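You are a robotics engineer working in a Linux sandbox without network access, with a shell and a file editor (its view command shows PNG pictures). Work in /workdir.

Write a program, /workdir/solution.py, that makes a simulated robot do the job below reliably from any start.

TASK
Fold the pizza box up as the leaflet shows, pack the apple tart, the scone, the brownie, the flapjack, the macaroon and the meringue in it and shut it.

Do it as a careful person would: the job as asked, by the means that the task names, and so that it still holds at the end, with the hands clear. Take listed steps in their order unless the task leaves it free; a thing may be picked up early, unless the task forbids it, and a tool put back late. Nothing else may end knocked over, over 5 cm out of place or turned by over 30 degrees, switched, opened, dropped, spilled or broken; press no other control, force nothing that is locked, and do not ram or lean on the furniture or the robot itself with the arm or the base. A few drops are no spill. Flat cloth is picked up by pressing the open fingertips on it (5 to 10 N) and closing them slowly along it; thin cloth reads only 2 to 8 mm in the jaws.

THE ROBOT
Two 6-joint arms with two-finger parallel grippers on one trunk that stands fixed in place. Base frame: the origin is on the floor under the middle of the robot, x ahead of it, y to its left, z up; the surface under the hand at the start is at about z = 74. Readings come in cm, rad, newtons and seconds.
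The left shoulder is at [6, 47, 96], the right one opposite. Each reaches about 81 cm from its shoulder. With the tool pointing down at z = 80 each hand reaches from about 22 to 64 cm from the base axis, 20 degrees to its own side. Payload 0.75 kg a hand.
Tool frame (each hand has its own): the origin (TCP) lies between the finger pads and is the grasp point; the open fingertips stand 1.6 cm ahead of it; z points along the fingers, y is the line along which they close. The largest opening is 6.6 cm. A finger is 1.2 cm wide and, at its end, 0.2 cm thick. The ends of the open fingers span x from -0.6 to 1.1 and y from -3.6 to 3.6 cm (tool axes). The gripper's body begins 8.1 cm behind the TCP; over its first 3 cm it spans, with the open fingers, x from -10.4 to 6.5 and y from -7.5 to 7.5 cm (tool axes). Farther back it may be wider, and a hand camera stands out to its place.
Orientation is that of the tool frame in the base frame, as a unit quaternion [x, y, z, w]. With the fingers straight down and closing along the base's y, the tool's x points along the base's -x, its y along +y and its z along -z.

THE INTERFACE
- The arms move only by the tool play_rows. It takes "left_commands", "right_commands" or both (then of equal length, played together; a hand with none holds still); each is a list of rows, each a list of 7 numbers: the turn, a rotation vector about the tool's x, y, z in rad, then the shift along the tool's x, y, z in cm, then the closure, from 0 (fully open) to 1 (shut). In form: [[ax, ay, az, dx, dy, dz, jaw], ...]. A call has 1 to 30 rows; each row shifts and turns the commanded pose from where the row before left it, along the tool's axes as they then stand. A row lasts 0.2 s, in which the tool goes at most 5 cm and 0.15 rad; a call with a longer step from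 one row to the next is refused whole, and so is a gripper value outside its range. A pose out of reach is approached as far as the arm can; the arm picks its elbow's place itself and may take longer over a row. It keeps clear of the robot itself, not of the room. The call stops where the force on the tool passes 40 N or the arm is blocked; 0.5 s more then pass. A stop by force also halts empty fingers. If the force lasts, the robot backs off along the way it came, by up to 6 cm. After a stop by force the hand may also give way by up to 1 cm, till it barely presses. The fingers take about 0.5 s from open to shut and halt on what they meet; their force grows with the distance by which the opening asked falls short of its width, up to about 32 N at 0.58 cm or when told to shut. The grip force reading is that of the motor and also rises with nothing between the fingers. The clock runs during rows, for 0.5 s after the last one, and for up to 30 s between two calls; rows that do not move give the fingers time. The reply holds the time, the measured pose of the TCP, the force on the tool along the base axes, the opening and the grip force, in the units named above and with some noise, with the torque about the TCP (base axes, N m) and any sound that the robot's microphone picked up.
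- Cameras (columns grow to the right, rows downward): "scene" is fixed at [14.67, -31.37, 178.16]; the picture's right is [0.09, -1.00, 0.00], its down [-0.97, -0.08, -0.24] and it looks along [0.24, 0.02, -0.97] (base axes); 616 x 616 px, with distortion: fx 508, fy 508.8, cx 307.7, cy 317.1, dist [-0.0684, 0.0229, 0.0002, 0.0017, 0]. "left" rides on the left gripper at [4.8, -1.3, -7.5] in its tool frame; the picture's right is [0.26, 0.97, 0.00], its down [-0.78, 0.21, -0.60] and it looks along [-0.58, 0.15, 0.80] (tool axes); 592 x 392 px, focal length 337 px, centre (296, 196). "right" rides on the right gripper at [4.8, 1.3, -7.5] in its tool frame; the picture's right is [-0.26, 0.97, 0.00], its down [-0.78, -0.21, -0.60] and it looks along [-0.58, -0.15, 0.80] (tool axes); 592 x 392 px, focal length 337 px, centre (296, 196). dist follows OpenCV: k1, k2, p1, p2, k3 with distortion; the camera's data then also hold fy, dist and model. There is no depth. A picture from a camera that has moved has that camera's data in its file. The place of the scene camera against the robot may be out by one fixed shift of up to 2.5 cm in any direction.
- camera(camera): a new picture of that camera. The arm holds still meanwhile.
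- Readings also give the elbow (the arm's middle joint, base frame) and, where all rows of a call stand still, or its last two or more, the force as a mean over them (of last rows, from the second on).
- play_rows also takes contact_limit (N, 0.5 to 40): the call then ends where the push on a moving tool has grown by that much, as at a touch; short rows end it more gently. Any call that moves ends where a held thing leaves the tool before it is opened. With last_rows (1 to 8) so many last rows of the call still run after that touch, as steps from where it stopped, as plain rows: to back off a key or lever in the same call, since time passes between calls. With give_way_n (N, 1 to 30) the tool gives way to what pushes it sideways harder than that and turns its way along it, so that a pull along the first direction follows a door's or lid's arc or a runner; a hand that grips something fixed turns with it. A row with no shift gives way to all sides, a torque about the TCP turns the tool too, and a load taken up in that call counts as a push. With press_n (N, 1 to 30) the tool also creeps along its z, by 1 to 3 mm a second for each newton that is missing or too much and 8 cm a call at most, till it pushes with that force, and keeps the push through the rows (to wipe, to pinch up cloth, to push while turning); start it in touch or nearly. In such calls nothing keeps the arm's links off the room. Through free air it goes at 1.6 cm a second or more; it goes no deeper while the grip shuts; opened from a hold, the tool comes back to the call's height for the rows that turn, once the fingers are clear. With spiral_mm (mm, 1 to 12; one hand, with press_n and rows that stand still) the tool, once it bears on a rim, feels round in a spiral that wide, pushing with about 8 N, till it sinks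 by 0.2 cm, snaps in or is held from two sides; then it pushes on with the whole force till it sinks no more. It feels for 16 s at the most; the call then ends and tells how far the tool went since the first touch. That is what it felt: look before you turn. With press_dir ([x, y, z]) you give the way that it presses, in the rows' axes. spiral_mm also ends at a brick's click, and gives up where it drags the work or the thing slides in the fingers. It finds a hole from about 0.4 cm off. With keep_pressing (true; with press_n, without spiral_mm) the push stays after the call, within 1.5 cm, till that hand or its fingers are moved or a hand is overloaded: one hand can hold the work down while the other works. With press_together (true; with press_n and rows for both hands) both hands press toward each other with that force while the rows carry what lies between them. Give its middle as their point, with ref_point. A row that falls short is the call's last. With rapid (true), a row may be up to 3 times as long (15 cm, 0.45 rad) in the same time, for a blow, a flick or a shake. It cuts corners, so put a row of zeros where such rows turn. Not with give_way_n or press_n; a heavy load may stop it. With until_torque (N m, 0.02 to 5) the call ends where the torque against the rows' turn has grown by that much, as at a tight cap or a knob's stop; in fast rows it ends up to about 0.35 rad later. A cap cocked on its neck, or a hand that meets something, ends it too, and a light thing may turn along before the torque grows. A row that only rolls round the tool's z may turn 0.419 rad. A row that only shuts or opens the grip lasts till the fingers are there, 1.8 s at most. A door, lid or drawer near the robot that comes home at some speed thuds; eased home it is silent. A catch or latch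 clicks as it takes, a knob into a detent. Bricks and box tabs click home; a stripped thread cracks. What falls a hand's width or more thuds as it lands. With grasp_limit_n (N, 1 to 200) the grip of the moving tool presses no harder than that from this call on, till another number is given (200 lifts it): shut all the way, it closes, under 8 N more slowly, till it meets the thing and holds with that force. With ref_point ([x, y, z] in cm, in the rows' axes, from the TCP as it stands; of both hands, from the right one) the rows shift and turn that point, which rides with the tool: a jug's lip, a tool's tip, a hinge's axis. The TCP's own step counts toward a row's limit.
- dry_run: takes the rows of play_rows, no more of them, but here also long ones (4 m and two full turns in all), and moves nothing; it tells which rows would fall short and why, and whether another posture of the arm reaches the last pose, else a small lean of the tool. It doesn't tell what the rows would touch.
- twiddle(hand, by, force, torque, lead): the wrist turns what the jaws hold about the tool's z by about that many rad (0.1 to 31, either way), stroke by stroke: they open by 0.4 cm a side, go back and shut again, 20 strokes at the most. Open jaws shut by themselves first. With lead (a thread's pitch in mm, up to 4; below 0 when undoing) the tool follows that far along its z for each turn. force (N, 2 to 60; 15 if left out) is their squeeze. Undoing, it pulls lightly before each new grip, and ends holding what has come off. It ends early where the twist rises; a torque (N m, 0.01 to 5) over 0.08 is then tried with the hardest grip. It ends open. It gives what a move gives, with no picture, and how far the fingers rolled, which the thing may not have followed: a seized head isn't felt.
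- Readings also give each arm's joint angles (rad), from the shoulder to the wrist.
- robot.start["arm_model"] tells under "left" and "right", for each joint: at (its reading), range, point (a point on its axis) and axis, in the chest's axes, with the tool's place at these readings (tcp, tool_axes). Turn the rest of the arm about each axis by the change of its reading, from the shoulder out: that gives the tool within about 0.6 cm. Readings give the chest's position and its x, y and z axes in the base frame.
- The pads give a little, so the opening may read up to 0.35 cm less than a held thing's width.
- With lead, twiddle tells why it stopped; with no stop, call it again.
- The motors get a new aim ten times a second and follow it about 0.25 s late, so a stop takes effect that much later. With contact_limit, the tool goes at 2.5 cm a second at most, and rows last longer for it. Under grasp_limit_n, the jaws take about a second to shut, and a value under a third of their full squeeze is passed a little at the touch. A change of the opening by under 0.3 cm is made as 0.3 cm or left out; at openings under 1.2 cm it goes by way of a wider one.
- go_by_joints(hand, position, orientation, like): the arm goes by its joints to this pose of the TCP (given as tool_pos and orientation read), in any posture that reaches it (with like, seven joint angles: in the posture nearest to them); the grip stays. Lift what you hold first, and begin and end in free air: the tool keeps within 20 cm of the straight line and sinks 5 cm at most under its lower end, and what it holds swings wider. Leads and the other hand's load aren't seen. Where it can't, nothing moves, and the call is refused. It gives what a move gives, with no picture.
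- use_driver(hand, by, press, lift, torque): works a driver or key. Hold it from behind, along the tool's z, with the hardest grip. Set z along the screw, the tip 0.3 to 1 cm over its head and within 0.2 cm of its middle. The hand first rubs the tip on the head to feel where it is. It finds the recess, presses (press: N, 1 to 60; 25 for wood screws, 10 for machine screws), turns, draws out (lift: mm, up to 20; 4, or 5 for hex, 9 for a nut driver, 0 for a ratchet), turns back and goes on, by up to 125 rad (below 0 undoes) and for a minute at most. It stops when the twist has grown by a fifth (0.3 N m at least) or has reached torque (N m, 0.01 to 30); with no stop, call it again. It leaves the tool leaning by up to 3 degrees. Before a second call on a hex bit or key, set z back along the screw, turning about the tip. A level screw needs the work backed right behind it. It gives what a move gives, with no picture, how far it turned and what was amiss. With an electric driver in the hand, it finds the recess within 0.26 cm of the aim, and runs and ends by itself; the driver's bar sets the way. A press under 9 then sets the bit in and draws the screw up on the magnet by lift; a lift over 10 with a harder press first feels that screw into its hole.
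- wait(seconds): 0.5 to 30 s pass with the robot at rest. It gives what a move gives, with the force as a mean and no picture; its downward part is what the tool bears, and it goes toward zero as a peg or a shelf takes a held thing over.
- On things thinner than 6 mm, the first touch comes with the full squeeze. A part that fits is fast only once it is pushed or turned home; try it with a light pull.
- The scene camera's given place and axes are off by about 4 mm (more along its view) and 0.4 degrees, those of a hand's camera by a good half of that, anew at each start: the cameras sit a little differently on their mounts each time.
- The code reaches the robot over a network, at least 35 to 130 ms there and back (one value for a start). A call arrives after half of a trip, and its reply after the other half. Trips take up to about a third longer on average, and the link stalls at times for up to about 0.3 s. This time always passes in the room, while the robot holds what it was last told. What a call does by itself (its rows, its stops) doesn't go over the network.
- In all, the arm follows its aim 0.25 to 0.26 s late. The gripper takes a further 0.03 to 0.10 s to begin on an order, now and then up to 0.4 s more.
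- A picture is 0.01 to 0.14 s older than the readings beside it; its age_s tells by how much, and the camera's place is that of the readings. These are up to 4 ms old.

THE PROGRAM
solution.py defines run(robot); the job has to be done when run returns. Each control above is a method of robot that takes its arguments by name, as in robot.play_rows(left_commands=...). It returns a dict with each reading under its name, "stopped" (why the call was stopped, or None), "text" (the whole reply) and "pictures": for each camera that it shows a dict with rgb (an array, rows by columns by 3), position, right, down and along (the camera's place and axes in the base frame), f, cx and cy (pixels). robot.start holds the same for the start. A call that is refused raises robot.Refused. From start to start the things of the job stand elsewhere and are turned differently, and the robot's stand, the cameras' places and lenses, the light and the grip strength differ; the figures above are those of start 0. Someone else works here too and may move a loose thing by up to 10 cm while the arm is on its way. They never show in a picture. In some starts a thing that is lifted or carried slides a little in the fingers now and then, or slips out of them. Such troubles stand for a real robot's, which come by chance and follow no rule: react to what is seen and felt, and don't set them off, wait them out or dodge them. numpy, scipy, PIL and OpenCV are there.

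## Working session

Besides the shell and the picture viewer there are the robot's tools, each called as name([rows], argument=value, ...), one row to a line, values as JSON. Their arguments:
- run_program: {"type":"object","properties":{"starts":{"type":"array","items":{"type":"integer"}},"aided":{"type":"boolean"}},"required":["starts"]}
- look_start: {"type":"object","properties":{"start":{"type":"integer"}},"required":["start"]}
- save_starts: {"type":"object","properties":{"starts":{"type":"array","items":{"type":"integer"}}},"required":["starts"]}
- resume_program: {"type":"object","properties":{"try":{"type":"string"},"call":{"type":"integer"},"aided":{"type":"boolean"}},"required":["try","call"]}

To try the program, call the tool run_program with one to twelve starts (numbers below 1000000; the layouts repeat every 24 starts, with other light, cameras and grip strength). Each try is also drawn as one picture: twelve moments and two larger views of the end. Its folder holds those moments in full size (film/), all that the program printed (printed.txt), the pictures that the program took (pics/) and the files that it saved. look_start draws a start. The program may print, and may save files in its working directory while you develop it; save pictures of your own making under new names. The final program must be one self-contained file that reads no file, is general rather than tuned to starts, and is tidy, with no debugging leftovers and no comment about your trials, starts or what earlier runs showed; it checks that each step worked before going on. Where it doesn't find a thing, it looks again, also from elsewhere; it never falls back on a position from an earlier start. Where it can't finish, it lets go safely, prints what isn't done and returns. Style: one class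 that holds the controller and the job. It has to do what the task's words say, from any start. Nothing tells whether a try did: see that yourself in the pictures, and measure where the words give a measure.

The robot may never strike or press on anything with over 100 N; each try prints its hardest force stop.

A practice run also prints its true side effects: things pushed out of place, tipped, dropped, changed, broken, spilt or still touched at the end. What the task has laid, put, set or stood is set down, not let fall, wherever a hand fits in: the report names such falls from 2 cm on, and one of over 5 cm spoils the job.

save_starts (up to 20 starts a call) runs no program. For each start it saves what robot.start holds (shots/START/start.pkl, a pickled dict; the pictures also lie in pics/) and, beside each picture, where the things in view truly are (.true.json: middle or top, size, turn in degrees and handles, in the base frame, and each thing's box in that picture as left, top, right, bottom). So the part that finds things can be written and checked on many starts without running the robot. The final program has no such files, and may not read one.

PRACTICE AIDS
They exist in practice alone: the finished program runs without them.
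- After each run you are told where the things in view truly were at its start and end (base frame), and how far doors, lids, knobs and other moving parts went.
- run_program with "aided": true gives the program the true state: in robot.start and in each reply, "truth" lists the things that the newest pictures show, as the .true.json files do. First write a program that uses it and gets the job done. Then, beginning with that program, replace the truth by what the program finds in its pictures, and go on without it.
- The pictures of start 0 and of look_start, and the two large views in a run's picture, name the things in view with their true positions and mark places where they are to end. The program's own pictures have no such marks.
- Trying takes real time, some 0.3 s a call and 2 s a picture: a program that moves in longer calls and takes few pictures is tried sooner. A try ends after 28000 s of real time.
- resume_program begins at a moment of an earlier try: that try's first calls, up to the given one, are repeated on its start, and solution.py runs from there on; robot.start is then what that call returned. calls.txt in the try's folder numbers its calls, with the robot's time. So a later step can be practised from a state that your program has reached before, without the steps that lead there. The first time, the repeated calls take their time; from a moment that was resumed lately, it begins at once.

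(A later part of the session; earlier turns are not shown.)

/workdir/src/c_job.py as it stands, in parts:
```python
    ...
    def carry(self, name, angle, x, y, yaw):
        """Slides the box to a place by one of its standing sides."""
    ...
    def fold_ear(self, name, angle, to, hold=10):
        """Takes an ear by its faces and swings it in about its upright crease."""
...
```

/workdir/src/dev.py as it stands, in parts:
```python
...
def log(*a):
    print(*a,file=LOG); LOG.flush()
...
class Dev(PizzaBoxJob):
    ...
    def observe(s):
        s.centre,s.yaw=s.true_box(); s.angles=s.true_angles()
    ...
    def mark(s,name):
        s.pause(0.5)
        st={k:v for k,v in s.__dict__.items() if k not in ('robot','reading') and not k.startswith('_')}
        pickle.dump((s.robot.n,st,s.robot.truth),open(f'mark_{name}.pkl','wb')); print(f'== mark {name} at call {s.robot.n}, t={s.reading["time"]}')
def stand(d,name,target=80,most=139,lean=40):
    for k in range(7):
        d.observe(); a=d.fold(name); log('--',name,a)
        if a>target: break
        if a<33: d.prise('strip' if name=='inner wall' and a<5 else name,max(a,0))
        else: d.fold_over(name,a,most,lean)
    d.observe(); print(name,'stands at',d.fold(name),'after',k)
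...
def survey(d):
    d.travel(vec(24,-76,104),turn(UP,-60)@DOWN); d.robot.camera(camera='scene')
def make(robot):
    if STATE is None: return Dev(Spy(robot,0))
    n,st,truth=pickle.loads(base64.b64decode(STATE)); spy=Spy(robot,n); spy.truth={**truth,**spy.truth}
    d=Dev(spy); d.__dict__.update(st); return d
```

```bash
cd /workdir; cat src/c_job.py src/dev.py build.py; cat dev/lg.sh
```

```text
    def __init__(self, robot):
        self.robot = robot
        self.start_arms()

    # ---------------------------------------------------------------- folding

    def at(self, x, y, z=0.0):
        return self.centre + turn(UP, self.yaw) @ vec(x, y, z)

    def crease(self, name):
        """A point of a flap's crease on the table, the way out along the flat flap, and the flap's width."""
        x, y, out, width = FLAPS[name]
        self.origin = vec(x, y, 0)
        return self.at(x, y), turn(UP, self.yaw + out) @ X, width

    def stance(self, hinge, out, least, most):
        """The hand's axes across a crease that keep the joints off their limits while it rolls from least to most.

        Also tells which finger is the outer one, how far the tip's corner hangs down and how far the roll can go."""
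        axis, best = np.cross(out, UP), None
        for lean in (0, 8, -8, 16, -16, 24, -24):
            for outer in (1, -1):
                axes = turn(out, lean) @ np.column_stack([np.cross(UP, outer * out), outer * out, -UP])
                q, worst, reached = None, 0.25, least
                for roll in np.linspace(least, most, 16):
                    rolled = turn(axis, roll) @ axes
                    q = inverse_kinematics(hinge + 2 * rolled[:, 1] * outer - 0.5 * rolled[:, 2], rolled, "right", q)
                    if joint_margin(q) < 0.08:
                        break
                    worst, reached = min(worst, joint_margin(q), abs(q[4]) - 0.08), roll
                score = reached / 50 + worst - abs(lean) * 1e-3
                if best is None or score > best[0]:
                    best = score, axes, outer, max(0.6 * axes[2, 0], -1.1 * axes[2, 0]), reached
        return best[1:]

    def finger_aim(self, tip, axes, finger, opening, push=0.0, closing=None):
        """The waypoint that puts one fingertip (or with 0 their middle) at tip."""
        return aim(tip - axes @ vec(0, finger * opening / 2, TIP), axes, opening if closing is None else closing, push)

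    def persist(self, *waypoints, **options):
        """A loaded move that goes on where it is cut short only because the card has shifted in the jaws."""
        if self.move(*waypoints, loaded=True, **options):
            return True
        if "left the tool" not in (self.reading["stopped"] or ""):
            return False
        place, axes = self.pose()
        gaps = [np.linalg.norm(w[0] - place) + 5 * np.linalg.norm(rotvec(axes.T @ w[1])) for w in waypoints]
        return self.move(*waypoints[int(np.argmin(gaps)):], loaded=True, **options)

    def pivot(self, out, finger, push, roll=0.0, opening=None, closing=None, slide=0.0, gain=0.7, rate=2.5, back=0.0, **options):
        """Rolls the hand and changes its opening about a fingertip that presses with the given push.

        With closing the jaws are told to close without the hand making up for it."""
        bias, now = self.feel(), self.opening()
        place, axes, felt = self.goal["right"]
        tip, to = place + axes @ vec(0, finger * now / 2, TIP - back), now if opening is None else opening
        count, way = math.ceil(max(abs(roll) / rate, abs(to - now) / 0.4, 1)), []
        for part in np.arange(1, count + 1) / count:
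            rolled = turn(np.cross(out, UP), roll * part) @ axes
            goal = self.finger_aim(tip + out * slide * part + back * rolled[:, 2], rolled, finger,
                                   now + (to - now) * part, felt + (push - felt) * gain * min(1, 2 * part))
            way.append(aim(*goal[:2], closing if opening is None else goal[2], goal[3]))
        return self.move(*way, way[-1], way[-1], loaded=True, bias=bias, swing=8, **options)

    def bearing(self, out):
        """Where the table's push on the fingertips acts: from -0.5 at the inner tip to 0.5 at the outer one."""
        force, moment = self.force(), np.array(self.reading["right_moment"])
        return (100 * moment @ np.cross(out, UP) - TIP * force @ out) / max(force[2], 5.0) / self.opening()

    def prise(self, name, angle):
        """Raises a flat or low flap: one fingertip pins the card behind the crease, the other lifts the flap's edge."""
        hinge, out, width = self.crease(name)
        axes, outer, heel, most = self.stance(hinge, out, -8, 48)
        reach = width * cosd(angle)
        wide, axes = min(OPEN, reach + 1.9), turn(np.cross(out, UP), -7) @ axes

        def grasp(fold):
            press, pinch = np.interp(fold, (16, 40, 70), (28, 21, 16)), np.interp(fold + angle, (14, 24, 36, 56), (19, 15, 10, 6))
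            return -press * (UP + 0.42 * out), float(pinch)

        above = self.finger_aim(hinge + out * (reach + 0.7) + UP * (heel + 0.8), axes, outer, wide)
        self.travel(above[0] + UP * (1 + width * sind(angle)), axes, opening=wide)
        self.settle(*above[:2])
        self.shift(-0.7 * UP, step=0.5)
        for _ in range(4):
            if self.force()[2] > 2.5:
                break
            self.pivot(out, outer, -5 * UP, gain=1)
        self.tell('touch')
        self.pivot(out, outer, -3 * UP - 2.5 * out, slide=-1.0, gain=1)
        self.tell('slid')
        push, pinch = grasp(angle)
        self.pivot(out, outer, push, gain=0.85, roll=1.5)
        for _ in range(14):
            if self.bearing(out) < 0.25:
                break
            self.pivot(out, outer, push, roll=0.7)
        self.tell(f'level {math.degrees(math.asin(outer*self.pose()[1][2,1])):.1f} b {self.bearing(out):.2f}')
        self.pivot(out, -outer, push, closing=reach - 0.3, grasp_limit_n=7)
        self.pivot(out, -outer, push, closing=self.opening() - 0.8, grasp_limit_n=pinch)
        self.tell(f'pinch b {self.bearing(out):.2f}')
        rolled = -2
        while rolled < most - 1 and (self.reading["right_gripper_force"] > 2.5 or angle > 18) and self.opening() > 2.5:
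            roll = min(np.interp(rolled + angle, (0, 8, 25), (1.5, 3, 6)), most - rolled)
            rolled += roll
            push, pinch = grasp(angle + 1.25 * rolled)
            self.pivot(out, -outer, push, roll=roll, closing=self.opening() - 0.8, grasp_limit_n=pinch)
            self.tell(f'rolled {rolled:.0f}')
        self.pivot(out, -outer, -8 * UP, closing=min(OPEN, self.opening() + 0.8))
        self.pivot(out, -outer, -8 * UP, roll=min(0, 6 - rolled), opening=OPEN, rate=7, grasp_limit_n=200)
        self.shift(0.4 * out + UP * (2.5 + width * sind(angle + 20)), step=1.5)
        self.tell('off')

    def fold_over(self, name, angle, to, lean=40, hold=2):
        """Folds a half-raised flap by closing the jaws on it, with one fingertip pinning the card behind its crease."""
        hinge, out, width = self.crease(name)
        axes, outer, heel, lean = self.stance(hinge, out, -3, lean)
        overhang = max(width * cosd(angle), 0) + CARD / 2
        inset = min(OPEN - 0.6 - overhang, width + 0.3)

        def gap(fold, roll):
            if fold < 90 + roll:
                return width * cosd(fold - roll) + CARD / 2 * (sind(fold - roll) - sind(roll)) + inset * cosd(roll)
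            return (inset * sind(fold) + CARD / 2 * (1 + cosd(fold))) / sind(fold - roll)

        while width * cosd(to - lean) + inset * cosd(lean) < 0.45:
            to -= 1
        tip = hinge - inset * out + UP * (CARD + heel)
        above = self.finger_aim(tip + UP * (width * sind(angle) + 0.8), axes, -outer, OPEN)
        self.travel(above[0] + UP, axes, opening=OPEN)
        self.settle(*above[:2])
        self.move(self.finger_aim(tip + 0.4 * UP, axes, -outer, OPEN), self.finger_aim(tip, axes, -outer, OPEN, 5), step=0.8)
        push = -18 * UP - 3 * out
        self.pivot(out, -outer, push, gain=0.9)
        self.tell(f'down inset {inset:.1f} to {to} lean {lean:.0f}')
        upright, rolled = min(to, 90 + lean), 0.0
        for part in (0.33, 0.67, 1):
            fold = angle + (upright - angle) * part
            self.pivot(out, -outer, push, roll=lean * part - rolled, opening=min(OPEN, gap(fold, lean * part)), rate=5,
                       grasp_limit_n=20)
            rolled = lean * part
            self.tell(f'fold {fold:.0f}')
        self.pivot(out, -outer, push, opening=gap(to, lean) - 0.05)
        self.tell(f'fold {to:.0f}')
        self.pause(hold)
        self.pivot(out, -outer, push / 2, roll=-lean / 2, opening=min(OPEN, inset + 2.2), rate=7, grasp_limit_n=200)
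        self.pivot(out, -outer, push / 3, roll=-lean / 2, opening=OPEN, rate=7)
        self.shift(UP * (width + 1.5), step=1.5)
        self.tell('off')

    def take_flap(self, name, angle, along):
        """Grips a standing flap by its faces; returns the pose of the hand."""
        hinge, out, width = self.crease(name)
        hinge = hinge + turn(UP, self.yaw) @ Y * along
        axes, outer, heel, _ = self.stance(hinge, out, angle - 90, 0)
        rolled = turn(np.cross(out, UP), angle - 90)
        above, astride = (self.finger_aim(hinge + rolled @ UP * radius, rolled @ axes, 0, 4) for radius in (width + 1, width - 2.6))
        self.travel(*above[:2], opening=4)
        self.move(astride, step=1.5)
        self.tell('astride')
        self.grip(0, grasp_limit_n=200)
        self.tell('gripped')
        return astride[:2]

    def carry(self, name, angle, x, y, yaw):
        """Slides the box to a place by one of its standing sides."""
        place, axes = self.take_flap(name, angle, along=4.0)
        change, goal, way = wrap(yaw - self.yaw), vec(x, y, TABLE), []
        for part in np.linspace(0, 1, 5)[1:]:
            turned = turn(UP, change * part)
            way.append(aim(self.centre + (goal - self.centre) * part + turned @ (place - self.centre), turned @ axes, 0))
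        self.persist(*way, step=1.0, swing=2.5)
        self.tell('carried')
        self.move(aim(*way[-1][:2], 4), aim(*way[-1][:2], 4), aim(way[-1][0] + 5 * UP, way[-1][1], 4), loaded=True, step=1.5)
        self.tell('off')

    def fold_ear(self, name, angle, to, hold=10):
        """Takes an ear by its faces and swings it in about its upright crease."""
        side, end = (1 if "right" in name else -1), (1 if "back" in name else -1)
        self.origin = vec(9.65 * side, 9.82 * end, 0)
        lean = self.angles["right side" if side > 0 else "left side"]
        box = turn(UP, self.yaw)
        up = box @ vec(side * cosd(lean), 0, sind(lean))
        hinge, along = self.at(9.65 * side, 9.82 * end, CARD / 2), box @ Y * end

        def holding(fold, opening, finger, height=2.2):
            reach = turn(up, fold * side * end) @ along
            axes = np.column_stack([finger * reach, np.cross(-up, finger * reach), -up])
            return self.finger_aim(hinge + reach * 3.3 + up * height, axes, 0, opening)

        def margin(finger):
            return min(joint_margin(inverse_kinematics(*holding(f, 0, finger)[:2], "right", near)) for f in folds
                       for near in [inverse_kinematics(*holding((angle + to) / 2, 0, finger)[:2], "right")])

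        folds = np.linspace(angle, to, 24)
        finger = max((1, -1), key=margin)
        print('   finger', finger, margin(1), margin(-1))
        self.travel(*holding(angle, 3, finger, 6)[:2], opening=3)
        self.move(holding(angle, 3, finger), step=1.5)
        self.tell('astride')
        self.grip(0, grasp_limit_n=200)
        self.tell('gripped')
        for chunk in np.array_split(folds[1:], 4):
            self.persist(*(holding(f, 0, finger) for f in chunk))
            self.tell(f'ear {chunk[-1]:.0f}')
        self.pause(hold)
        rest = 0.68 * (to - 14)
        self.persist(*(holding(f, 0, finger) for f in np.linspace(to, rest, 10)[1:]))
        self.tell('back')
        self.move(holding(rest, 2.5, finger), holding(rest, 2.5, finger), holding(rest, 2.5, finger, 6.5), loaded=True, step=1.5)
        self.tell('off')

    def roll_in(self, wall, hook):
        """Rolls the inner wall over the ears: a fingertip leans on it till they give way, the other finger backs the front wall."""
        hinge, out, _ = self.crease("front wall")
        axes, outer, heel, _ = self.stance(hinge, out, -3, 3)

        def way(angle):
            return out * cosd(angle) + UP * sind(angle)

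        def leading(wall, slope, opening=OPEN, clear=0.0):
            tip = (hinge + UP * (CARD / 2 + heel) + 5.0 * way(wall) + WALL_TOP * way(wall + 9)
                   + 3.9 * way(slope) + (CARD / 2 + clear) * way(slope - 90))
            return self.finger_aim(tip, axes, -outer, opening)

        def fingertip(finger):
            place, now_axes = self.pose()
            return place + now_axes @ vec(0, finger * self.opening() / 2, TIP)

        above = leading(wall, wall + hook, clear=1.0)
        self.travel(above[0] + 2 * UP, axes, opening=OPEN, floor=11.5)
        self.settle(*above[:2])
        self.move(leading(wall, wall + hook), leading(wall + 3, 155), leading(62, 170), leading(76, 187), leading(84, 197, 5.2),
                  leading(90, 203, 4.0), step=0.5, loaded=True, grasp_limit_n=10)
        self.tell('led')
        level = fingertip(-outer)[2]
        for _ in range(40):
            self.pivot(out, -outer, -29 * UP, closing=self.opening() - 0.6)
            self.pause(8)
            self.tell('lean')
            if fingertip(-outer)[2] < level - 1.5:
                break
        backing = fingertip(outer)
        for opening, height in ((2.6, 2.2), (2.0, 1.7), (1.4, 1.3), (0.9, 1.2)):
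            self.persist(self.finger_aim(vec(*backing[:2], TABLE + height + heel), axes, outer, opening, closing=opening - 0.4), step=0.4, grasp_limit_n=20)
            self.tell(f'close {opening}')
        self.grip(0, grasp_limit_n=200)
        self.tell('pinch')


# ======================================================= development harness
import pickle, base64, time, re
np.set_printoptions(precision=2, suppress=True, linewidth=220)
LOG=open('log.txt','w')
def log(*a):
    print(*a,file=LOG); LOG.flush()
class Spy:
    def __init__(s, robot, n):
        s.r=robot; s.start=robot.start; s.Refused=robot.Refused; s.n=n; s.truth={}; s.fresh=[]; s.note(robot.start)
    def note(s, r):
        if r.get('truth'):
            s.fresh=[t['name'] for t in r['truth']]
            for t in r['truth']: s.truth[t['name']]=t
        return r
    def __getattr__(s, k):
        def f(**kw):
            r=getattr(s.r,k)(**kw); s.n+=1
            if r.get('stopped'): log(f'  [{s.n}] STOP', r['stopped'].replace('stopped in ','').replace(' (right hand)','')[:70])
            for l in r['text'].split('\n'):
                if 'out of reach' in l or 'sound' in l or 'hear' in l or 'click' in l or 'thud' in l: log(f'  [{s.n}] !!', l[:200])
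            return s.note(r)
        return f
SHORT={'right side':'Rs','left side':'Ls','front wall':'Fw','wall top':'Wt','inner wall':'Iw','right front ear':'Rfe','left front ear':'Lfe','right back ear':'Rbe','left back ear':'Lbe','back wall':'Bw','lid':'Lid','right lid wing':'Rw','left lid wing':'Lw','lid flap':'Fl'}
class Dev(PizzaBoxJob):
    def true_box(s):
        T=s.robot.truth; b=T['pizza box']; c=vec(*b['centre'][:2],TABLE); yaw=b['yaw']
        P={'right side':(9.65,0),'left side':(-9.65,0),'front wall':(0,-10.17),'back wall':(0,10.16)}
        pr=[(vec(*P[k],0),vec(*T['pizza box '+k]['pivot'][:2],TABLE)) for k in P if 'pizza box '+k in s.robot.fresh]+[(vec(0,0,0),c)]
        if len(pr)>2:
            a=np.array([p[0] for p in pr]); w=np.array([p[1] for p in pr]); a0,w0=a.mean(0),w.mean(0); a=a-a0; w=w-w0
            yaw=math.degrees(math.atan2((a[:,0]*w[:,1]-a[:,1]*w[:,0]).sum(),(a[:,:2]*w[:,:2]).sum())); c=w0-turn(UP,yaw)@a0
        return c,yaw
    def observe(s):
        s.centre,s.yaw=s.true_box(); s.angles=s.true_angles()
    def true_angles(s): return {k[10:]:t['now'] for k,t in s.robot.truth.items() if 'now' in t}
    def fold(s,name):
        a=s.true_angles(); return a.get(name,0)+(a.get('wall top',0) if name=='inner wall' else 0)
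    def tell(s,tag='',hand='right'):
        origin=getattr(s,'origin',None)
        p,R=s.pose(hand); o=s.opening(hand); txt=''
        if s.robot.truth:
            c,yaw=s.true_box(); B=turn(UP,yaw); b=s.robot.truth['pizza box']
            tips=[B.T@(p+R@vec(0,k*o/2,TIP)-c)-(0 if origin is None else origin) for k in (-1,1)]
            txt=f"{np.round(tips[0],1)}{np.round(tips[1],1)} box {c[0]:.1f},{c[1]:.1f},{yaw%360:.1f}"+(f" z{b['centre'][2]} t{b['tilt']}" if b['tilt'] or b['centre'][2]>74.2 else '')+' '+' '.join(f"{SHORT[k]}={v:.0f}" for k,v in s.true_angles().items() if abs(v)>1.5 and 'pizza box '+k in s.robot.fresh)
        r=s.reading
        log(re.sub(' +',' ',f"{s.robot.n} {tag}: op {o:.2f}/{r[hand+'_gripper_force']:.0f} F{np.round(s.force(hand)).astype(int)} M{np.round(r[hand+'_moment'],1)} {txt}").replace('[ ','['))
    def mark(s,name):
        s.pause(0.5)
        st={k:v for k,v in s.__dict__.items() if k not in ('robot','reading') and not k.startswith('_')}
        pickle.dump((s.robot.n,st,s.robot.truth),open(f'mark_{name}.pkl','wb')); print(f'== mark {name} at call {s.robot.n}, t={s.reading["time"]}')
def stand(d,name,target=80,most=139,lean=40):
    for k in range(7):
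        d.observe(); a=d.fold(name); log('--',name,a)
        if a>target: break
        if a<33: d.prise('strip' if name=='inner wall' and a<5 else name,max(a,0))
        else: d.fold_over(name,a,most,lean)
    d.observe(); print(name,'stands at',d.fold(name),'after',k)
def place(d,name):
    d.observe()
    if np.linalg.norm(d.centre[:2]-(42,-46))>2 or abs(wrap(d.yaw-180))>4: d.carry(name,d.angles[name],42,-46,180); d.observe()
def survey(d):
    d.travel(vec(24,-76,104),turn(UP,-60)@DOWN); d.robot.camera(camera='scene')
def make(robot):
    if STATE is None: return Dev(Spy(robot,0))
    n,st,truth=pickle.loads(base64.b64decode(STATE)); spy=Spy(robot,n); spy.truth={**truth,**spy.truth}
    d=Dev(spy); d.__dict__.update(st); return d
"""build.py experiment.py [run_dir mark]"""
import sys,glob,base64,pickle
src=''.join(open(f).read() for f in sorted(glob.glob('/workdir/src/[a-z]_*.py')))
if sys.argv[1]=='final':
    src+=open('/workdir/src/run.py').read()
else:
    st=None
    if len(sys.argv)>2:
        raw=open(glob.glob(f'/workdir/runs/{sys.argv[2]}*/mark_{sys.argv[3]}.pkl')[0],'rb').read(); st=base64.b64encode(raw).decode()
        print('resume call',pickle.loads(raw)[0])
    src+=open('/workdir/src/dev.py').read()+f'STATE={st!r}\n'+open(sys.argv[1]).read()
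open('/workdir/solution.py','w').write(src); compile(src,'solution.py','exec')
#!/bin/bash
# lg.sh run [exclude-regex] [drop-fields-regex]
f=$(ls -d /workdir/runs/$1*/log.txt|head -1)
grep -v -E "${2:-zzzz}" $f | sed -E "s/ (${3:-zzz})=-?[0-9]+//g; s/ M\[[^]]*\]/${M:+&}/"
```

```bash
cd /workdir; for r in 052 054 055 057 058 059 060 062; do echo "=== $r"; sed -n '/^STATE=/,$p' runs/${r}_start9/solution.py | tail -n +2; done
```

```text
=== 052
def run(robot):
    d=make(robot); d.observe()
    angle=d.fold('inner wall')
    hinge,out,width=d.crease('strip')
    axes,outer,heel,lean=d.stance(hinge,out,-8,55)
    def say(t): d.tell(f'{t} roll {math.degrees(math.asin(outer*d.pose()[1][2,1])):.0f} b {d.bearing(out):.2f}')
    overhang=0.67+4.86*cosd(angle)+0.15
    inset=min(OPEN-0.4-overhang,3); log('inset',inset,'lean',lean,'heel',heel)
    tip=hinge-inset*out+UP*(CARD+heel)
    above=d.finger_aim(tip+UP*(width*sind(angle)+0.8),axes,-outer,OPEN)
    d.travel(above[0]+UP,axes,opening=OPEN); d.settle(*above[:2])
    d.move(d.finger_aim(tip+0.4*UP,axes,-outer,OPEN),d.finger_aim(tip,axes,-outer,OPEN,5),step=0.8)
    push=-20*UP-4*out
    d.pivot(out,-outer,push,gain=0.9); say('down')
    d.pivot(out,-outer,push,roll=-1,opening=4.2,grasp_limit_n=12); say('a')
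    d.pivot(out,-outer,push,roll=-3,opening=inset+1.0); say('b')
    push=-28*(UP+0.35*out)
    d.pivot(out,-outer,push,gain=0.9); say('c'); d.mark('flat')
    for roll,pinch in ((0,14),(2,15),(2,15),(2,15),(2,15),(2,15),(2,15),(2,15),(2,15),(2,16),(2,16),(2,16)):
        d.pivot(out,-outer,push,roll=roll,closing=max(0,d.opening()-0.8),grasp_limit_n=pinch); say(f'pinch {pinch}')
    d.mark('lifted')
    d.robot.camera(camera='right')
=== 054
def run(robot):
    d=make(robot); d.observe()
    hinge,out,width=d.crease('strip')
    axes,outer,heel,lean=d.stance(hinge,out,-8,55)
    def say(t): d.tell(f'{t} roll {math.degrees(math.asin(outer*d.pose()[1][2,1])):.0f} b {d.bearing(out):.2f}')
    push=-24*(UP+0.1*out)
    d.pivot(out,-outer,push,roll=-10,opening=3.4,grasp_limit_n=20); say('open')
    d.pivot(out,-outer,push,roll=-10,opening=3.4); say('back')
    push=-28*(UP+0.38*out)
    d.pivot(out,-outer,push,roll=0,opening=2.9,gain=0.9); say('close'); d.mark('again')
    for roll,pinch in ((0,16),(2,18),(2,20),(2,20),(2,20),(2,20),(0,20)):
        d.pivot(out,-outer,push,roll=roll,closing=max(0,d.opening()-0.8),grasp_limit_n=pinch); say(f'pinch {pinch}')
    d.mark('lifted')
    push=-16*UP
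    for roll,pinch in ((-3,20),(-3,26),(-3,32),(0,32)):
        d.pivot(out,outer,push,roll=roll,opening=max(0,d.opening()-0.7),grasp_limit_n=pinch); say(f'slide {pinch}')
    d.grip(0,grasp_limit_n=200); say('clamp')
    d.mark('clamped'); d.robot.camera(camera='right')
    for roll in (10,10,10,10,10):
        d.pivot(out,0,-8*UP,roll=roll,closing=0); say(f'roll')
    d.robot.camera(camera='right')
=== 055
def run(robot):
    d=make(robot); d.observe()
    hinge,out,width=d.crease('strip')
    axes,outer,heel,lean=d.stance(hinge,out,-8,55)
    d.pivot(out,-outer,-8*UP,roll=-7,opening=4,grasp_limit_n=200); d.shift(7*UP,step=1.5); d.tell('off'); d.mark('topped')
    for k in range(4):
        d.observe(); a=max(0,d.fold('front wall')); log('--',a)
        if a<33: d.prise('front wall',a)
        else: break
        d.mark(f'front{k}')
    d.robot.camera(camera='right')
=== 057
def run(robot):
    d=make(robot); d.observe()
    hinge,out,_=d.crease('front wall')
    axes,outer,heel,_=d.stance(hinge,out,-3,3)
    def way(angle): return out*cosd(angle)+UP*sind(angle)
    def leading(wall,top,slope,opening=OPEN,clear=0.0,dist=3.9):
        tip=hinge+UP*(CARD/2+heel)+5.0*way(wall)+WALL_TOP*way(wall+top)+dist*way(slope)+(CARD/2+clear)*way(slope-90)
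        return d.finger_aim(tip,axes,-outer,opening)
    def fingertip(finger):
        place,now_axes=d.pose(); return place+now_axes@vec(0,finger*d.opening()/2,TIP)
    d.move(leading(76,55,180,OPEN),leading(60,52,155),leading(50,50,135,clear=0.5),step=0.6,grasp_limit_n=200); d.shift(2*UP); d.tell('released'); d.mark('released'); d.observe()
    hinge,out,_=d.crease('front wall')
    w,t,h=d.fold('front wall'),d.angles['wall top'],d.angles['inner wall']
    above=leading(w,t,w+t+h,clear=0.8,dist=4.2)
    d.travel(above[0]+2*UP,axes,opening=OPEN,floor=11.5); d.settle(*above[:2]); d.tell('above')
    for k,(p,o) in enumerate((((w,t,w+t+h),OPEN),((60,52,153),OPEN),((68,54,164),OPEN),((76,55,174),OPEN),((83,56,182),5.8),((89,56,188),5.0),((91,55,196),4.6),((91,52,206),4.2))):
        d.move(leading(*p,opening=o,dist=4.1),step=0.5,loaded=True,grasp_limit_n=10); d.tell(f'lead {p}')
    d.mark('led')
    level=fingertip(-outer)[2]
    for _ in range(8):
        d.pivot(out,-outer,-25*UP,closing=d.opening()-0.6); d.pause(4); d.tell('lean')
        if fingertip(-outer)[2]<level-1.5: break
    d.robot.camera(camera='right')
    if fingertip(-outer)[2]<level-1.5:
        backing=fingertip(outer)
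        for opening,height in ((2.6,2.2),(2.0,1.7),(1.4,1.3),(0.9,1.2)):
            d.persist(d.finger_aim(vec(*backing[:2],TABLE+height+heel),axes,outer,opening,closing=opening-0.4),step=0.4,grasp_limit_n=20); d.tell(f'close {opening}')
        d.grip(0,grasp_limit_n=200); d.tell('pinch'); d.mark('pinched')
=== 058
def run(robot):
    d=make(robot); d.observe()
    hinge,out,_=d.crease('front wall')
    axes,outer,heel,_=d.stance(hinge,out,-20,3)
    up=axes; axes=turn(np.cross(out,UP),-20)@axes
    def way(angle): return out*cosd(angle)+UP*sind(angle)
    def leading(wall,top,slope,opening=OPEN,clear=0.0,dist=3.9):
        tip=hinge+UP*(CARD/2+heel)+5.0*way(wall)+WALL_TOP*way(wall+top)+dist*way(slope)+(CARD/2+clear)*way(slope-90)
        return d.finger_aim(tip,axes,-outer,opening)
    def inner(y,z,opening,ax=None): return d.finger_aim(hinge-out*y+UP*(z+heel),axes if ax is None else ax,-outer,opening)
    def fingertip(finger):
        place,now_axes=d.pose(); return place+now_axes@vec(0,finger*d.opening()/2,TIP)
    w,t,h=d.fold('front wall'),d.angles['wall top'],d.angles['inner wall']
    above=leading(w,t,w+t+h,clear=0.8,dist=4.0)
    d.travel(above[0]+2*UP,axes,opening=OPEN,floor=11.5); d.settle(*above[:2]); d.tell('above')
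    for k,(p,o) in enumerate((((w,t,w+t+h),OPEN),((50,54,148),OPEN),((62,56,166),6.0),((72,56,178),5.4),((82,56,186),4.8),((90,55,191),4.4))):
        d.move(leading(*p,opening=o,dist=3.8),step=0.5,loaded=True,grasp_limit_n=10); d.tell(f'lead {p}')
    d.move(inner(4.8,5.0,4.4),step=0.4,loaded=True); d.tell('over')
    d.mark('led')
    for z in (5.3,5.6,5.9,5.4,4.9,5.3,5.7,5.2,4.7,4.3):
        d.move(inner(4.8,z,4.4),step=0.2,loaded=True); d.tell(f'z {z}')
    d.mark('down')
    d.robot.camera(camera='right')
=== 059
def run(robot):
    d=make(robot); d.observe()
    hinge,out,_=d.crease('front wall')
    axes,outer,heel,_=d.stance(hinge,out,-20,3)
    for k in range(12):
        d.pivot(out,-outer,-16*UP-7*out,slide=-0.3,opening=d.opening()-0.001,grasp_limit_n=25); d.tell('push')
    d.mark('pushed')
    d.robot.camera(camera='right')
=== 060
def run(robot):
    d=make(robot); d.observe()
    hinge,out,_=d.crease('front wall')
    axes,outer,heel,_=d.stance(hinge,out,-20,3)
    def fingertip(finger):
        place,now_axes=d.pose(); return place+now_axes@vec(0,finger*d.opening()/2,TIP)
    for k in range(4):
        d.pivot(out,-outer,-20*UP-3*out,roll=4,closing=d.opening()-0.6,grasp_limit_n=10); d.pause(2); d.tell('lean')
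    d.mark('leant')
    backing=fingertip(outer)
    for opening,height in ((3.2,2.0),(2.6,1.9),(2.0,1.7),(1.4,1.3),(0.9,1.2)):
        d.persist(d.finger_aim(vec(*backing[:2],TABLE+height+heel),axes,outer,opening,closing=opening-0.4),step=0.4,grasp_limit_n=20); d.tell(f'close {opening}')
    d.grip(0,grasp_limit_n=200); d.tell('pinch'); d.mark('pinched'); d.tell('pinched')
    d.robot.camera(camera='right')
    d.grip(2.5); d.tell('open'); d.grip(4.5); d.tell('open')
    d.robot.camera(camera='right')
=== 062
def run(robot):
    d=make(robot); d.observe()
    hinge,out,_=d.crease('front wall')
    d.pivot(out,0,-14*UP,closing=0,grasp_limit_n=4); d.tell('ease')
    d.pivot(out,0,-10*UP,closing=0,grasp_limit_n=4); d.tell('ease')
    d.grip(3.0,grasp_limit_n=200); d.tell('open'); d.shift(6*UP); d.tell('up'); d.mark('caught'); d.robot.camera(camera='right')
    d.observe(); hinge,out,_=d.crease('front wall')
    axes,outer,heel,_=d.stance(hinge,np.cross(UP,out),-3,3)
    top=hinge-0.5*out+UP*5.5
    mid=axes@vec(0.25,0,0)
    a=d.finger_aim(top-mid+UP*1.0,axes,0,OPEN)
    d.travel(*a[:2],opening=OPEN); d.settle(*a[:2]); d.tell('above')
    d.move(d.finger_aim(top-mid,axes,0,OPEN,4),step=0.4); d.tell('touch')
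    for f in (10,18,26,33,33):
        d.pivot(out,0,-f*UP,gain=0.9); d.tell(f'press {f}')
    d.shift(4*UP); d.tell('off'); d.mark('seated'); d.tell('seated')
    d.robot.camera(camera='right')
```

View /workdir/tmp/leaf.png

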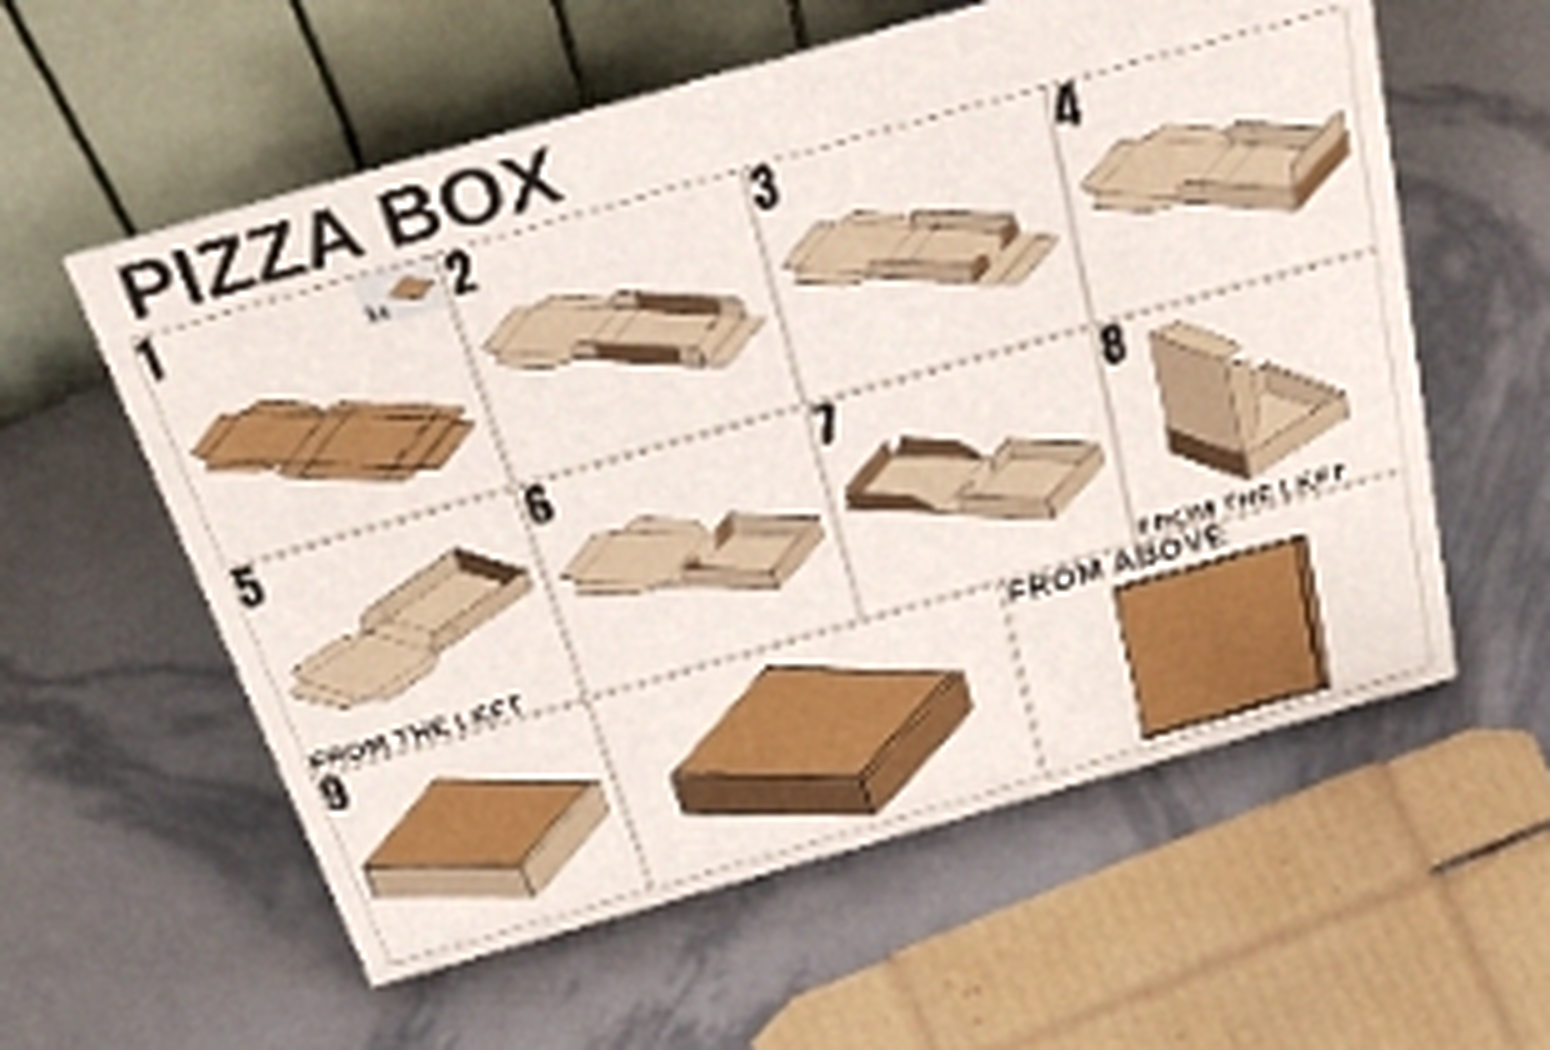

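```bash
cd /workdir; ls runs/062_start9 runs/062_start9/film; cat runs/062_start9/printed.txt | tail -20; cat runs/062_start9/log.txt | tail -30; tail -3 runs/062_start9/calls.txt
```

```text
runs/062_start9:
calls.txt
film
film.png
log.txt
mark_caught.pkl
mark_seated.pkl
pics
printed.txt
solution.py

runs/062_start9/film:
00_690s.png
01_690s.png
02_690s.png
03_690s.png
04_690s.png
05_690s.png
06_714s.png
07_714s.png
08_714s.png
09_714s.png
10_714s.png
11_714s.png
== mark caught at call 427, t=697.0
== mark seated at call 440, t=714.0
423 ease: op 0.90/6 F[2 -1 7] M[-0. 0.1 0. ] [0.2 0.8 1.4][0.2 -0.1 1.4] box 41.7,-57.1,184.8 Rs=88 Wt=73 Iw=107 Fw=90 Ls=88
424 ease: op 0.90/6 F[1 0 7] M[-0. 0. 0.] [0.2 0.8 1.4][0.2 -0.1 1.3] box 41.7,-57.1,184.8 Rs=88 Wt=74 Iw=106 Fw=90 Ls=88
425 open: op 3.00/0 F[3 0 -1] M[0. 0.2 -0. ] [0.8 1.9 1. ][0.7 -1.1 1. ] box 41.7,-57.0,184.6 Rs=88 Wt=74 Iw=105 Fw=90 Ls=88
426 up: op 3.00/0 F[0 0 -2] M[-0. -0. 0.] [0.7 1.9 7.4][0.6 -1.1 7.4] box 41.7,-57.0,184.6 Rs=88 Wt=74 Iw=105 Fw=90 Ls=88
432 above: op 6.61/0 F[0 -1 -2] M[0. -0. 0.] [-3.3 0.4 6.4][3.4 0.4 6.5] box 41.7,-57.0,184.6 Rs=88 Wt=74 Iw=105 Fw=90 Ls=88
433 touch: op 6.58/0 F[-1 -1 6] M[-0. -0. -0.] [-3.2 0.2 5.5][3.4 0.2 5.5] box 41.7,-57.0,184.6 Rs=89 Wt=77 Iw=102 Fw=90 Ls=89
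  [434] !! heard: click, click
434 press 10: op 6.58/0 F[0 0 12] M[-0.1 -0.3 0. ] [-3.2 0.2 5.4][3.4 0.2 5.4] box 41.7,-57.0,184.6 Rs=89 Wt=81 Iw=98 Fw=90 Ls=89
435 press 18: op 6.58/0 F[0 -1 16] M[-0.1 -0.6 0.1] [-3.2 0.2 5.4][3.4 0.2 5.4] box 41.7,-57.0,184.8 Rs=89 Wt=81 Iw=98 Fw=90 Ls=89
436 press 26: op 6.61/0 F[2 0 21] M[-0. -0.6 -0. ] [-3.2 0.2 5.4][3.4 0.2 5.4] box 41.7,-57.0,184.8 Rs=89 Wt=84 Iw=95 Fw=90 Ls=89
437 press 33: op 6.61/0 F[5 0 22] M[0. -0.7 0. ] [-3.2 0.3 5.4][3.4 0.3 5.3] box 41.7,-57.0,184.6 Rs=89 Wt=86 Iw=93 Fw=90 Ls=89
438 press 33: op 6.61/0 F[1 0 29] M[-0.1 -0.8 0. ] [-3.2 0.3 5.3][3.4 0.3 5.3] box 41.7,-57.0,184.6 Rs=89 Wt=90 Iw=89 Fw=90 Ls=89
439 off: op 6.61/0 F[0 0 -3] M[-0. -0.1 0. ] [-2.5 0.3 7.3][4.1 0.2 7.7] box 41.0,-57.1,185.4 Rs=89 Wt=91 Iw=89 Fw=89 Ls=89
440 seated: op 6.61/0 F[0 0 -3] M[0. -0.1 0. ] [-2.5 0.3 7.3][4.1 0.2 7.7] box 41.0,-57.1,185.4 Rs=89 Wt=91 Iw=89 Fw=89 Ls=89
439 712.8 s play_rows
440 714.0 s wait
441 714.1 s camera
```

```bash
cd /workdir; cat > tmp/e.py <<'E'
def run(robot):
    d=make(robot); d.observe()
    d.carry('right side',89,42,-42,180); d.observe(); d.mark('placed')
    for n in ('right back ear','left back ear'):
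        d.observe(); log('--',n); d.fold_ear(n,0,140,hold=3)
    d.mark('backears')
    for n in ('right lid wing',):
        stand(d,n,target=93,most=160,lean=45); d.mark('wing1')
    survey(d)
E
python3 build.py tmp/e.py 062 seated
```

```text
resume call 440
```

resume_program(try="runs/062_start9", call=440, aided=true)

```text
start 9: the program ran to its end; ended at 948 s after 131 calls; force stops 0; side effects: none; picture: runs/063_start9/film.png
truly, at the start (base frame, cm): pizza box middle [51.5, -33.4, 74.1], turned 176.0 degrees; apple tart middle [40.4, 6.2, 74.9], turned -104.0 degrees; pizza box inside top [51.5, -33.5, 74.3], turned 176.0 degrees; scone middle [38.5, -1.5, 75.2], turned -29.0 degrees; brownie middle [49.2, 6.7, 75.0], turned -88.0 degrees; flapjack middle [49.5, 0.7, 74.9], turned -17.0 degrees; macaroon middle [58.0, 3.3, 75.2], turned -73.0 degrees; meringue middle [53.5, -8.6, 75.2], turned -98.0 degrees; folded green t-shirt middle [45.6, 86.1, 77.0], turned -89.0 degrees; folded blue t-shirt middle [46.1, 86.6, 75.0], turned -91.0 degrees; pizza box right front ear middle [40.2, -19.8, 74.1], turned to -0.0 degrees (shut 90.0, open 0.0); pizza box right side middle [39.4, -32.6, 74.1], turned to 0.0 degrees (shut 90.0, open 0.0); pizza box wall top middle [52.6, -17.9, 74.1], turned to -0.0 degrees (shut 90.0, open 0.0); pizza box inner wall middle [52.7, -15.1, 74.1], turned to 0.0 degrees (shut 90.0, open 0.0); pizza box front wall middle [52.4, -20.7, 74.1], turned to -0.0 degrees (shut 90.0, open 0.0); pizza box right back ear middle [38.6, -45.2, 74.1], turned to 0.0 degrees (shut 90.0, open 0.0)
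truly, at the end (base frame, cm): pizza box middle [40.4, -40.2, 74.2], turned -174.0 degrees; apple tart middle [40.4, 6.2, 74.9], turned -104.0 degrees; pizza box inside top [40.4, -40.4, 74.3], turned -174.0 degrees; scone middle [38.5, -1.5, 75.2], turned -29.0 degrees; brownie middle [49.2, 6.7, 75.0], turned -88.0 degrees; flapjack middle [49.5, 0.7, 74.9], turned -17.0 degrees; macaroon middle [58.0, 3.3, 75.2], turned -73.0 degrees; meringue middle [53.5, -8.6, 75.2], turned -98.0 degrees; folded green t-shirt middle [45.6, 86.1, 77.0], turned -89.0 degrees; folded blue t-shirt middle [46.1, 86.6, 75.0], turned -91.0 degrees; pizza box right lid wing middle [34.1, -66.2, 76.1], turned to 93.1 degrees (shut 90.0, open 0.0); pizza box lid flap middle [44.3, -76.5, 74.2], turned to 0.2 degrees (shut 90.0, open 0.0); pizza box lid middle [43.1, -64.9, 74.1], turned to 0.0 degrees (shut 90.0, open 0.0); pizza box right back ear middle [34.7, -51.3, 76.6], turned to 77.0 degrees (shut 90.0, open 0.0); pizza box back wall middle [41.7, -52.8, 74.2], turned to -0.0 degrees (shut 90.0, open 0.0); pizza box left lid wing middle [54.2, -64.0, 74.2], turned to 0.5 degrees (shut 90.0, open 0.0)
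truly, parts that move: pizza box right front ear turns from 90 (shut) to 0 (open) degrees: -0 at the start, -0 to -0 on the way, -0 at the end; pizza box right side turns from 90 (shut) to 0 (open) degrees: 0 at the start, 0 to 91.4 on the way, 91.2 at the end; pizza box wall top turns from 90 (shut) to 0 (open) degrees: -0 at the start, -0 to 90.6 on the way, 90.6 at the end; pizza box inner wall turns from 90 (shut) to 0 (open) degrees: 0 at the start, 0 to 108 on the way, 88.6 at the end; pizza box front wall turns from 90 (shut) to 0 (open) degrees: -0 at the start, -0 to 89.9 on the way, 89.4 at the end; pizza box right back ear turns from 90 (shut) to 0 (open) degrees: 0 at the start, -0.9 to 135.1 on the way, 77 at the end; pizza box left side turns from 90 (shut) to 0 (open) degrees: 88.4 at the start, 88.4 to 90.3 on the way, 89.4 at the end; pizza box back wall turns from 90 (shut) to 0 (open) degrees: -0.6 at the start, -1.2 to 0.2 on the way, -0 at the end
== mark placed at call 446, t=725.7
   finger -1 -1.0801018758959802 0.7202662775912279
   finger 1 0.5720444937625874 -0.8251118012188461
== mark backears at call 467, t=772.8
right lid wing stands at 93.1 after 6
== mark wing1 at call 569, t=942.3
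```

```bash
cd /workdir; dev/lg.sh 063 "rolled" "Rs|Ls|Fw|Wt|Iw" | cut -c1-170
```

```text
442 astride: op 4.00/0 F[1 -1 2] [-2. 4. 2.2][2. 4. 2.1] box 41.0,-57.1,185.4
443 gripped: op 0.20/32 F[1 -1 2] [-0.1 3.9 2.1][0.1 3.9 2.1] box 40.9,-57.1,185.7
444 carried: op 0.17/32 F[0 0 -1] [-0.1 3.8 2.3][0.1 3.8 2.3] box 41.9,-42.1,181.6 z74.3 t0
445 off: op 3.98/0 F[0 -1 -2] [-1.9 3.8 7.2][2.1 3.7 7.1] box 41.9,-42.1,181.6
-- right back ear
448 astride: op 2.97/0 F[0 -1 2] [1.4 3.3 2.4][-1.5 3.3 2.4] box 41.9,-42.1,181.6
449 gripped: op 0.20/32 F[2 0 2] [-0. 3.3 2.3][-0.2 3.3 2.3] box 41.8,-42.1,181.5
450 ear 37: op 0.20/33 F[-4 1 2] [-1.9 2.7 2.4][-2. 2.5 2.4] box 41.7,-42.1,182.3 Rbe=37
451 ear 73: op 0.20/32 F[-3 1 1] [-3.1 1. 2.3][-3.1 0.8 2.3] box 41.7,-42.0,182.1 Rbe=74
452 ear 110: op 0.20/32 F[3 0 -2] [-3.1 -1. 2.4][-3. -1.2 2.4] box 41.8,-42.0,182.8 Rbe=110
453 ear 140: op 0.20/32 F[3 1 -1] [-2.4 -2.1 2.5][-2.2 -2.3 2.5] box 41.0,-41.0,187.8 z74.3 t1 Rbe=135
455 back: op 0.20/32 F[-4 1 4] [-3.2 0.7 2.2][-3.3 0.5 2.2] box 40.7,-41.1,187.2 Rbe=81
456 off: op 2.49/0 F[-2 0 -2] [-3.2 1.9 6.6][-3.6 -0.5 6.6] box 40.7,-41.1,187.4 Rbe=77
-- left back ear
458 astride: op 3.00/0 F[0 -1 2] [-1.5 3.3 2.3][1.5 3.3 2.3] box 40.7,-41.1,187.4 Rbe=77
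459 gripped: op 0.20/33 F[0 0 2] [-0.2 3.3 2.2][-0. 3.3 2.2] box 40.6,-41.1,187.2 Rbe=77
460 ear 37: op 0.17/32 F[4 0 -2] [1.6 2.8 2.3][1.8 2.7 2.3] box 40.7,-41.0,186.8 Rbe=77 Lbe=34
461 ear 73: op 0.20/32 F[3 0 -2] [3. 1.2 2.3][3.1 1. 2.3] box 40.8,-41.0,187.2 Rbe=77 Lbe=71
462 ear 110: op 0.20/32 F[4 -1 0] [3.1 -0.9 2.3][3.1 -1.1 2.3] box 40.8,-41.0,187.0 Rbe=77 Lbe=108
463 ear 140: op 0.20/32 F[-4 0 2] [2.3 -2.4 2.5][2.2 -2.5 2.5] box 41.0,-40.9,187.1 z74.3 t1 Rbe=77 Lbe=137
465 back: op 0.20/32 F[-3 1 -1] [3.2 0.5 2.4][3.2 0.3 2.4] box 40.8,-40.6,186.4 z74.4 t1 Rbe=77 Lbe=84
466 off: op 2.49/0 F[0 0 -3] [3. 1.7 6.5][3.3 -0.8 6.5] box 40.9,-40.7,186.5 Rbe=77 Lbe=78
-- right lid wing 0.1
471 touch: op 5.85/0 F[1 -2 3] [-1.1 -0.1 0.7][4.7 -0. -0. ] box 40.9,-40.7,186.4 Rbe=77 Lbe=78
472 slid: op 6.02/4 F[-11 3 14] [-1.4 0.1 0.6][4.6 -0. -0.1] box 40.9,-40.7,186.4 Rbe=77 Lbe=78
475 level -3.8 b -0.50: op 5.74/0 F[-11 -1 25] [-1.5 -0. 0.3][4.2 -0.1 -0.1] box 40.9,-40.7,186.4 Rbe=77 Lbe=78
477 pinch b -0.45: op 5.52/18 F[-12 -1 28] [-1.4 -0. 0.3][4.1 -0.1 -0.1] box 40.9,-40.6,186.7 Rbe=77 Lbe=78
490 off: op 6.61/0 F[0 -1 -3] [-0.8 -1.1 2.9][5.8 -1. 3.6] box 40.9,-40.6,186.1 Rbe=77 Rw=13 Lbe=78
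-- right lid wing 13.0
494 touch: op 5.80/0 F[0 -1 5] [-1.1 -0.1 0.7][4.6 -0.1 -0. ] box 40.9,-40.6,186.1 Rbe=77 Rw=13 Lbe=78
495 slid: op 5.91/3 F[-10 3 13] [-1.3 0.1 0.6][4.6 -0.1 -0.1] box 40.9,-40.6,186.1 Rbe=77 Rw=13 Lbe=78
498 level -3.8 b -0.60: op 5.66/0 F[-11 0 24] [-1.4 -0. 0.3][4.3 -0.1 -0.1] box 40.9,-40.6,186.1 Rbe=77 Rw=13 Lbe=78
500 pinch b -0.55: op 5.24/13 F[-11 -1 25] [-1.4 -0. 0.3][3.8 -0.1 -0.1] box 40.9,-40.6,186.1 Rbe=77 Rw=13 Lbe=78
513 off: op 6.61/0 F[-1 0 -2] [-0.1 -1. 3.6][6.5 -1. 4.3] box 40.9,-40.5,186.3 Rbe=77 Rw=38 Lbe=78
-- right lid wing 37.8
518 down inset 2.7 to 156 lean 45: op 6.55/0 F[-3 -1 17] [-2.6 -0.1 0.3][3.9 -0. 0.2] box 40.9,-40.5,186.3 Rbe=77 Rw=38 Lbe=78
519 fold 70: op 4.90/0 F[-6 4 18] [-2.4 -0.3 0.2][2.3 -0.3 1.4] box 40.8,-40.4,186.4 Rbe=77 Rw=65 Lbe=78
520 fold 103: op 3.50/0 F[-4 1 17] [-1.9 -0.5 0. ][1.1 -0.5 1.8] box 40.8,-40.4,186.7 Rbe=77 Rw=94 Lbe=78
521 fold 135: op 1.82/0 F[-7 1 18] [-1.2 -0.6 -0. ][0. -0.6 1.3] box 40.9,-40.4,186.7 Rbe=77 Rw=119 Lbe=78
522 fold 156: op 0.95/0 F[-5 0 16] [-1.1 -0.6 -0.1][-0.4 -0.6 0.6] box 40.9,-40.4,186.7 Rbe=77 Rw=130 Lbe=78
526 off: op 6.58/0 F[-1 0 -3] [-0.7 -0.5 5. ][5.8 -0.6 5.3] box 40.9,-40.3,187.2 Rbe=77 Rw=74 Lbe=78
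-- right lid wing 73.5
532 down inset 4.3 to 160 lean 45: op 6.52/0 F[-1 -1 16] [-4.2 -0. 0.3][2.4 -0.1 0.3] box 40.9,-40.3,187.2 Rbe=77 Rw=74 Lbe=78
533 fold 94: op 4.90/0 F[-5 2 16] [-4.2 -0.3 0.2][0.6 -0.3 1.4] box 40.9,-40.3,187.0 Rbe=77 Rw=92 Lbe=78
534 fold 115: op 4.06/0 F[-3 1 16] [-4.1 -0.5 0.1][-0.6 -0.5 2.1] box 40.9,-40.3,187.0 Rbe=77 Rw=113 Lbe=78
535 fold 135: op 2.97/0 F[-5 0 17] [-3.8 -0.5 -0.1][-1.7 -0.5 2.1] box 40.9,-40.3,187.0 Rbe=77 Rw=132 Lbe=78
536 fold 160: op 1.43/0 F[-4 0 16] [-3.9 -0.5 -0.1][-2.9 -0.5 1. ] box 40.7,-40.3,186.7 Rbe=77 Rw=159 Lbe=78
540 off: op 6.47/0 F[-1 0 -3] [-3.9 -0.6 4.9][2.6 -0.6 5.1] box 40.7,-40.3,186.7 Rbe=77 Rw=91 Lbe=78
-- right lid wing 90.9
546 down inset 4.3 to 160 lean 45: op 6.44/0 F[-2 -1 18] [-4.2 -0.2 0.3][2.3 -0.1 0.3] box 40.7,-40.3,186.7 Rbe=77 Rw=91 Lbe=78
547 fold 105: op 4.14/0 F[-5 2 20] [-4.1 -0.4 0.1][-0.1 -0.4 1.2] box 40.6,-40.3,186.6 Rbe=77 Rw=103 Lbe=78
548 fold 120: op 3.75/0 F[-2 0 17] [-4.1 -0.6 0.1][-0.9 -0.5 1.9] box 40.6,-40.3,186.6 Rbe=77 Rw=117 Lbe=78
549 fold 135: op 2.94/0 F[-4 1 17] [-3.9 -0.6 -0. ][-1.9 -0.6 2.1] box 40.6,-40.3,186.6 Rbe=77 Rw=133 Lbe=78
550 fold 160: op 1.48/0 F[-8 1 19] [-3.4 -0.7 -0.1][-2.4 -0.7 1. ] box 40.6,-40.3,186.7 Rbe=77 Rw=154 Lbe=78
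554 off: op 6.47/0 F[-1 1 -2] [-3.5 -0.8 4.9][3. -0.7 5.1] box 40.6,-40.3,186.6 Rbe=77 Rw=91 Lbe=78
-- right lid wing 91.1
560 down inset 4.3 to 160 lean 45: op 6.44/0 F[0 -2 15] [-4.1 -0.1 0.3][2.4 -0.1 0.3] box 40.6,-40.3,186.6 Rbe=77 Rw=91 Lbe=78
561 fold 106: op 4.20/0 F[-4 1 18] [-4. -0.4 0.1][0.1 -0.4 1.2] box 40.5,-40.3,186.6 Rbe=77 Rw=100 Lbe=78
562 fold 121: op 3.78/0 F[-3 0 18] [-4. -0.6 0. ][-0.7 -0.5 1.9] box 40.5,-40.3,186.6 Rbe=77 Rw=116 Lbe=78
563 fold 135: op 2.97/0 F[-3 -1 15] [-3.8 -0.6 -0.1][-1.7 -0.6 2. ] box 40.5,-40.3,186.6 Rbe=77 Rw=133 Lbe=78
564 fold 160: op 1.54/0 F[-6 1 19] [-3.8 -0.6 -0.1][-2.7 -0.6 1. ] box 40.4,-40.2,186.4 Rbe=77 Rw=157 Lbe=78
568 off: op 6.50/0 F[0 1 -3] [-3.9 -0.5 4.9][2.6 -0.4 5. ] box 40.4,-40.2,186.1 Rbe=77 Rw=93 Lbe=78
-- right lid wing 93.1
```

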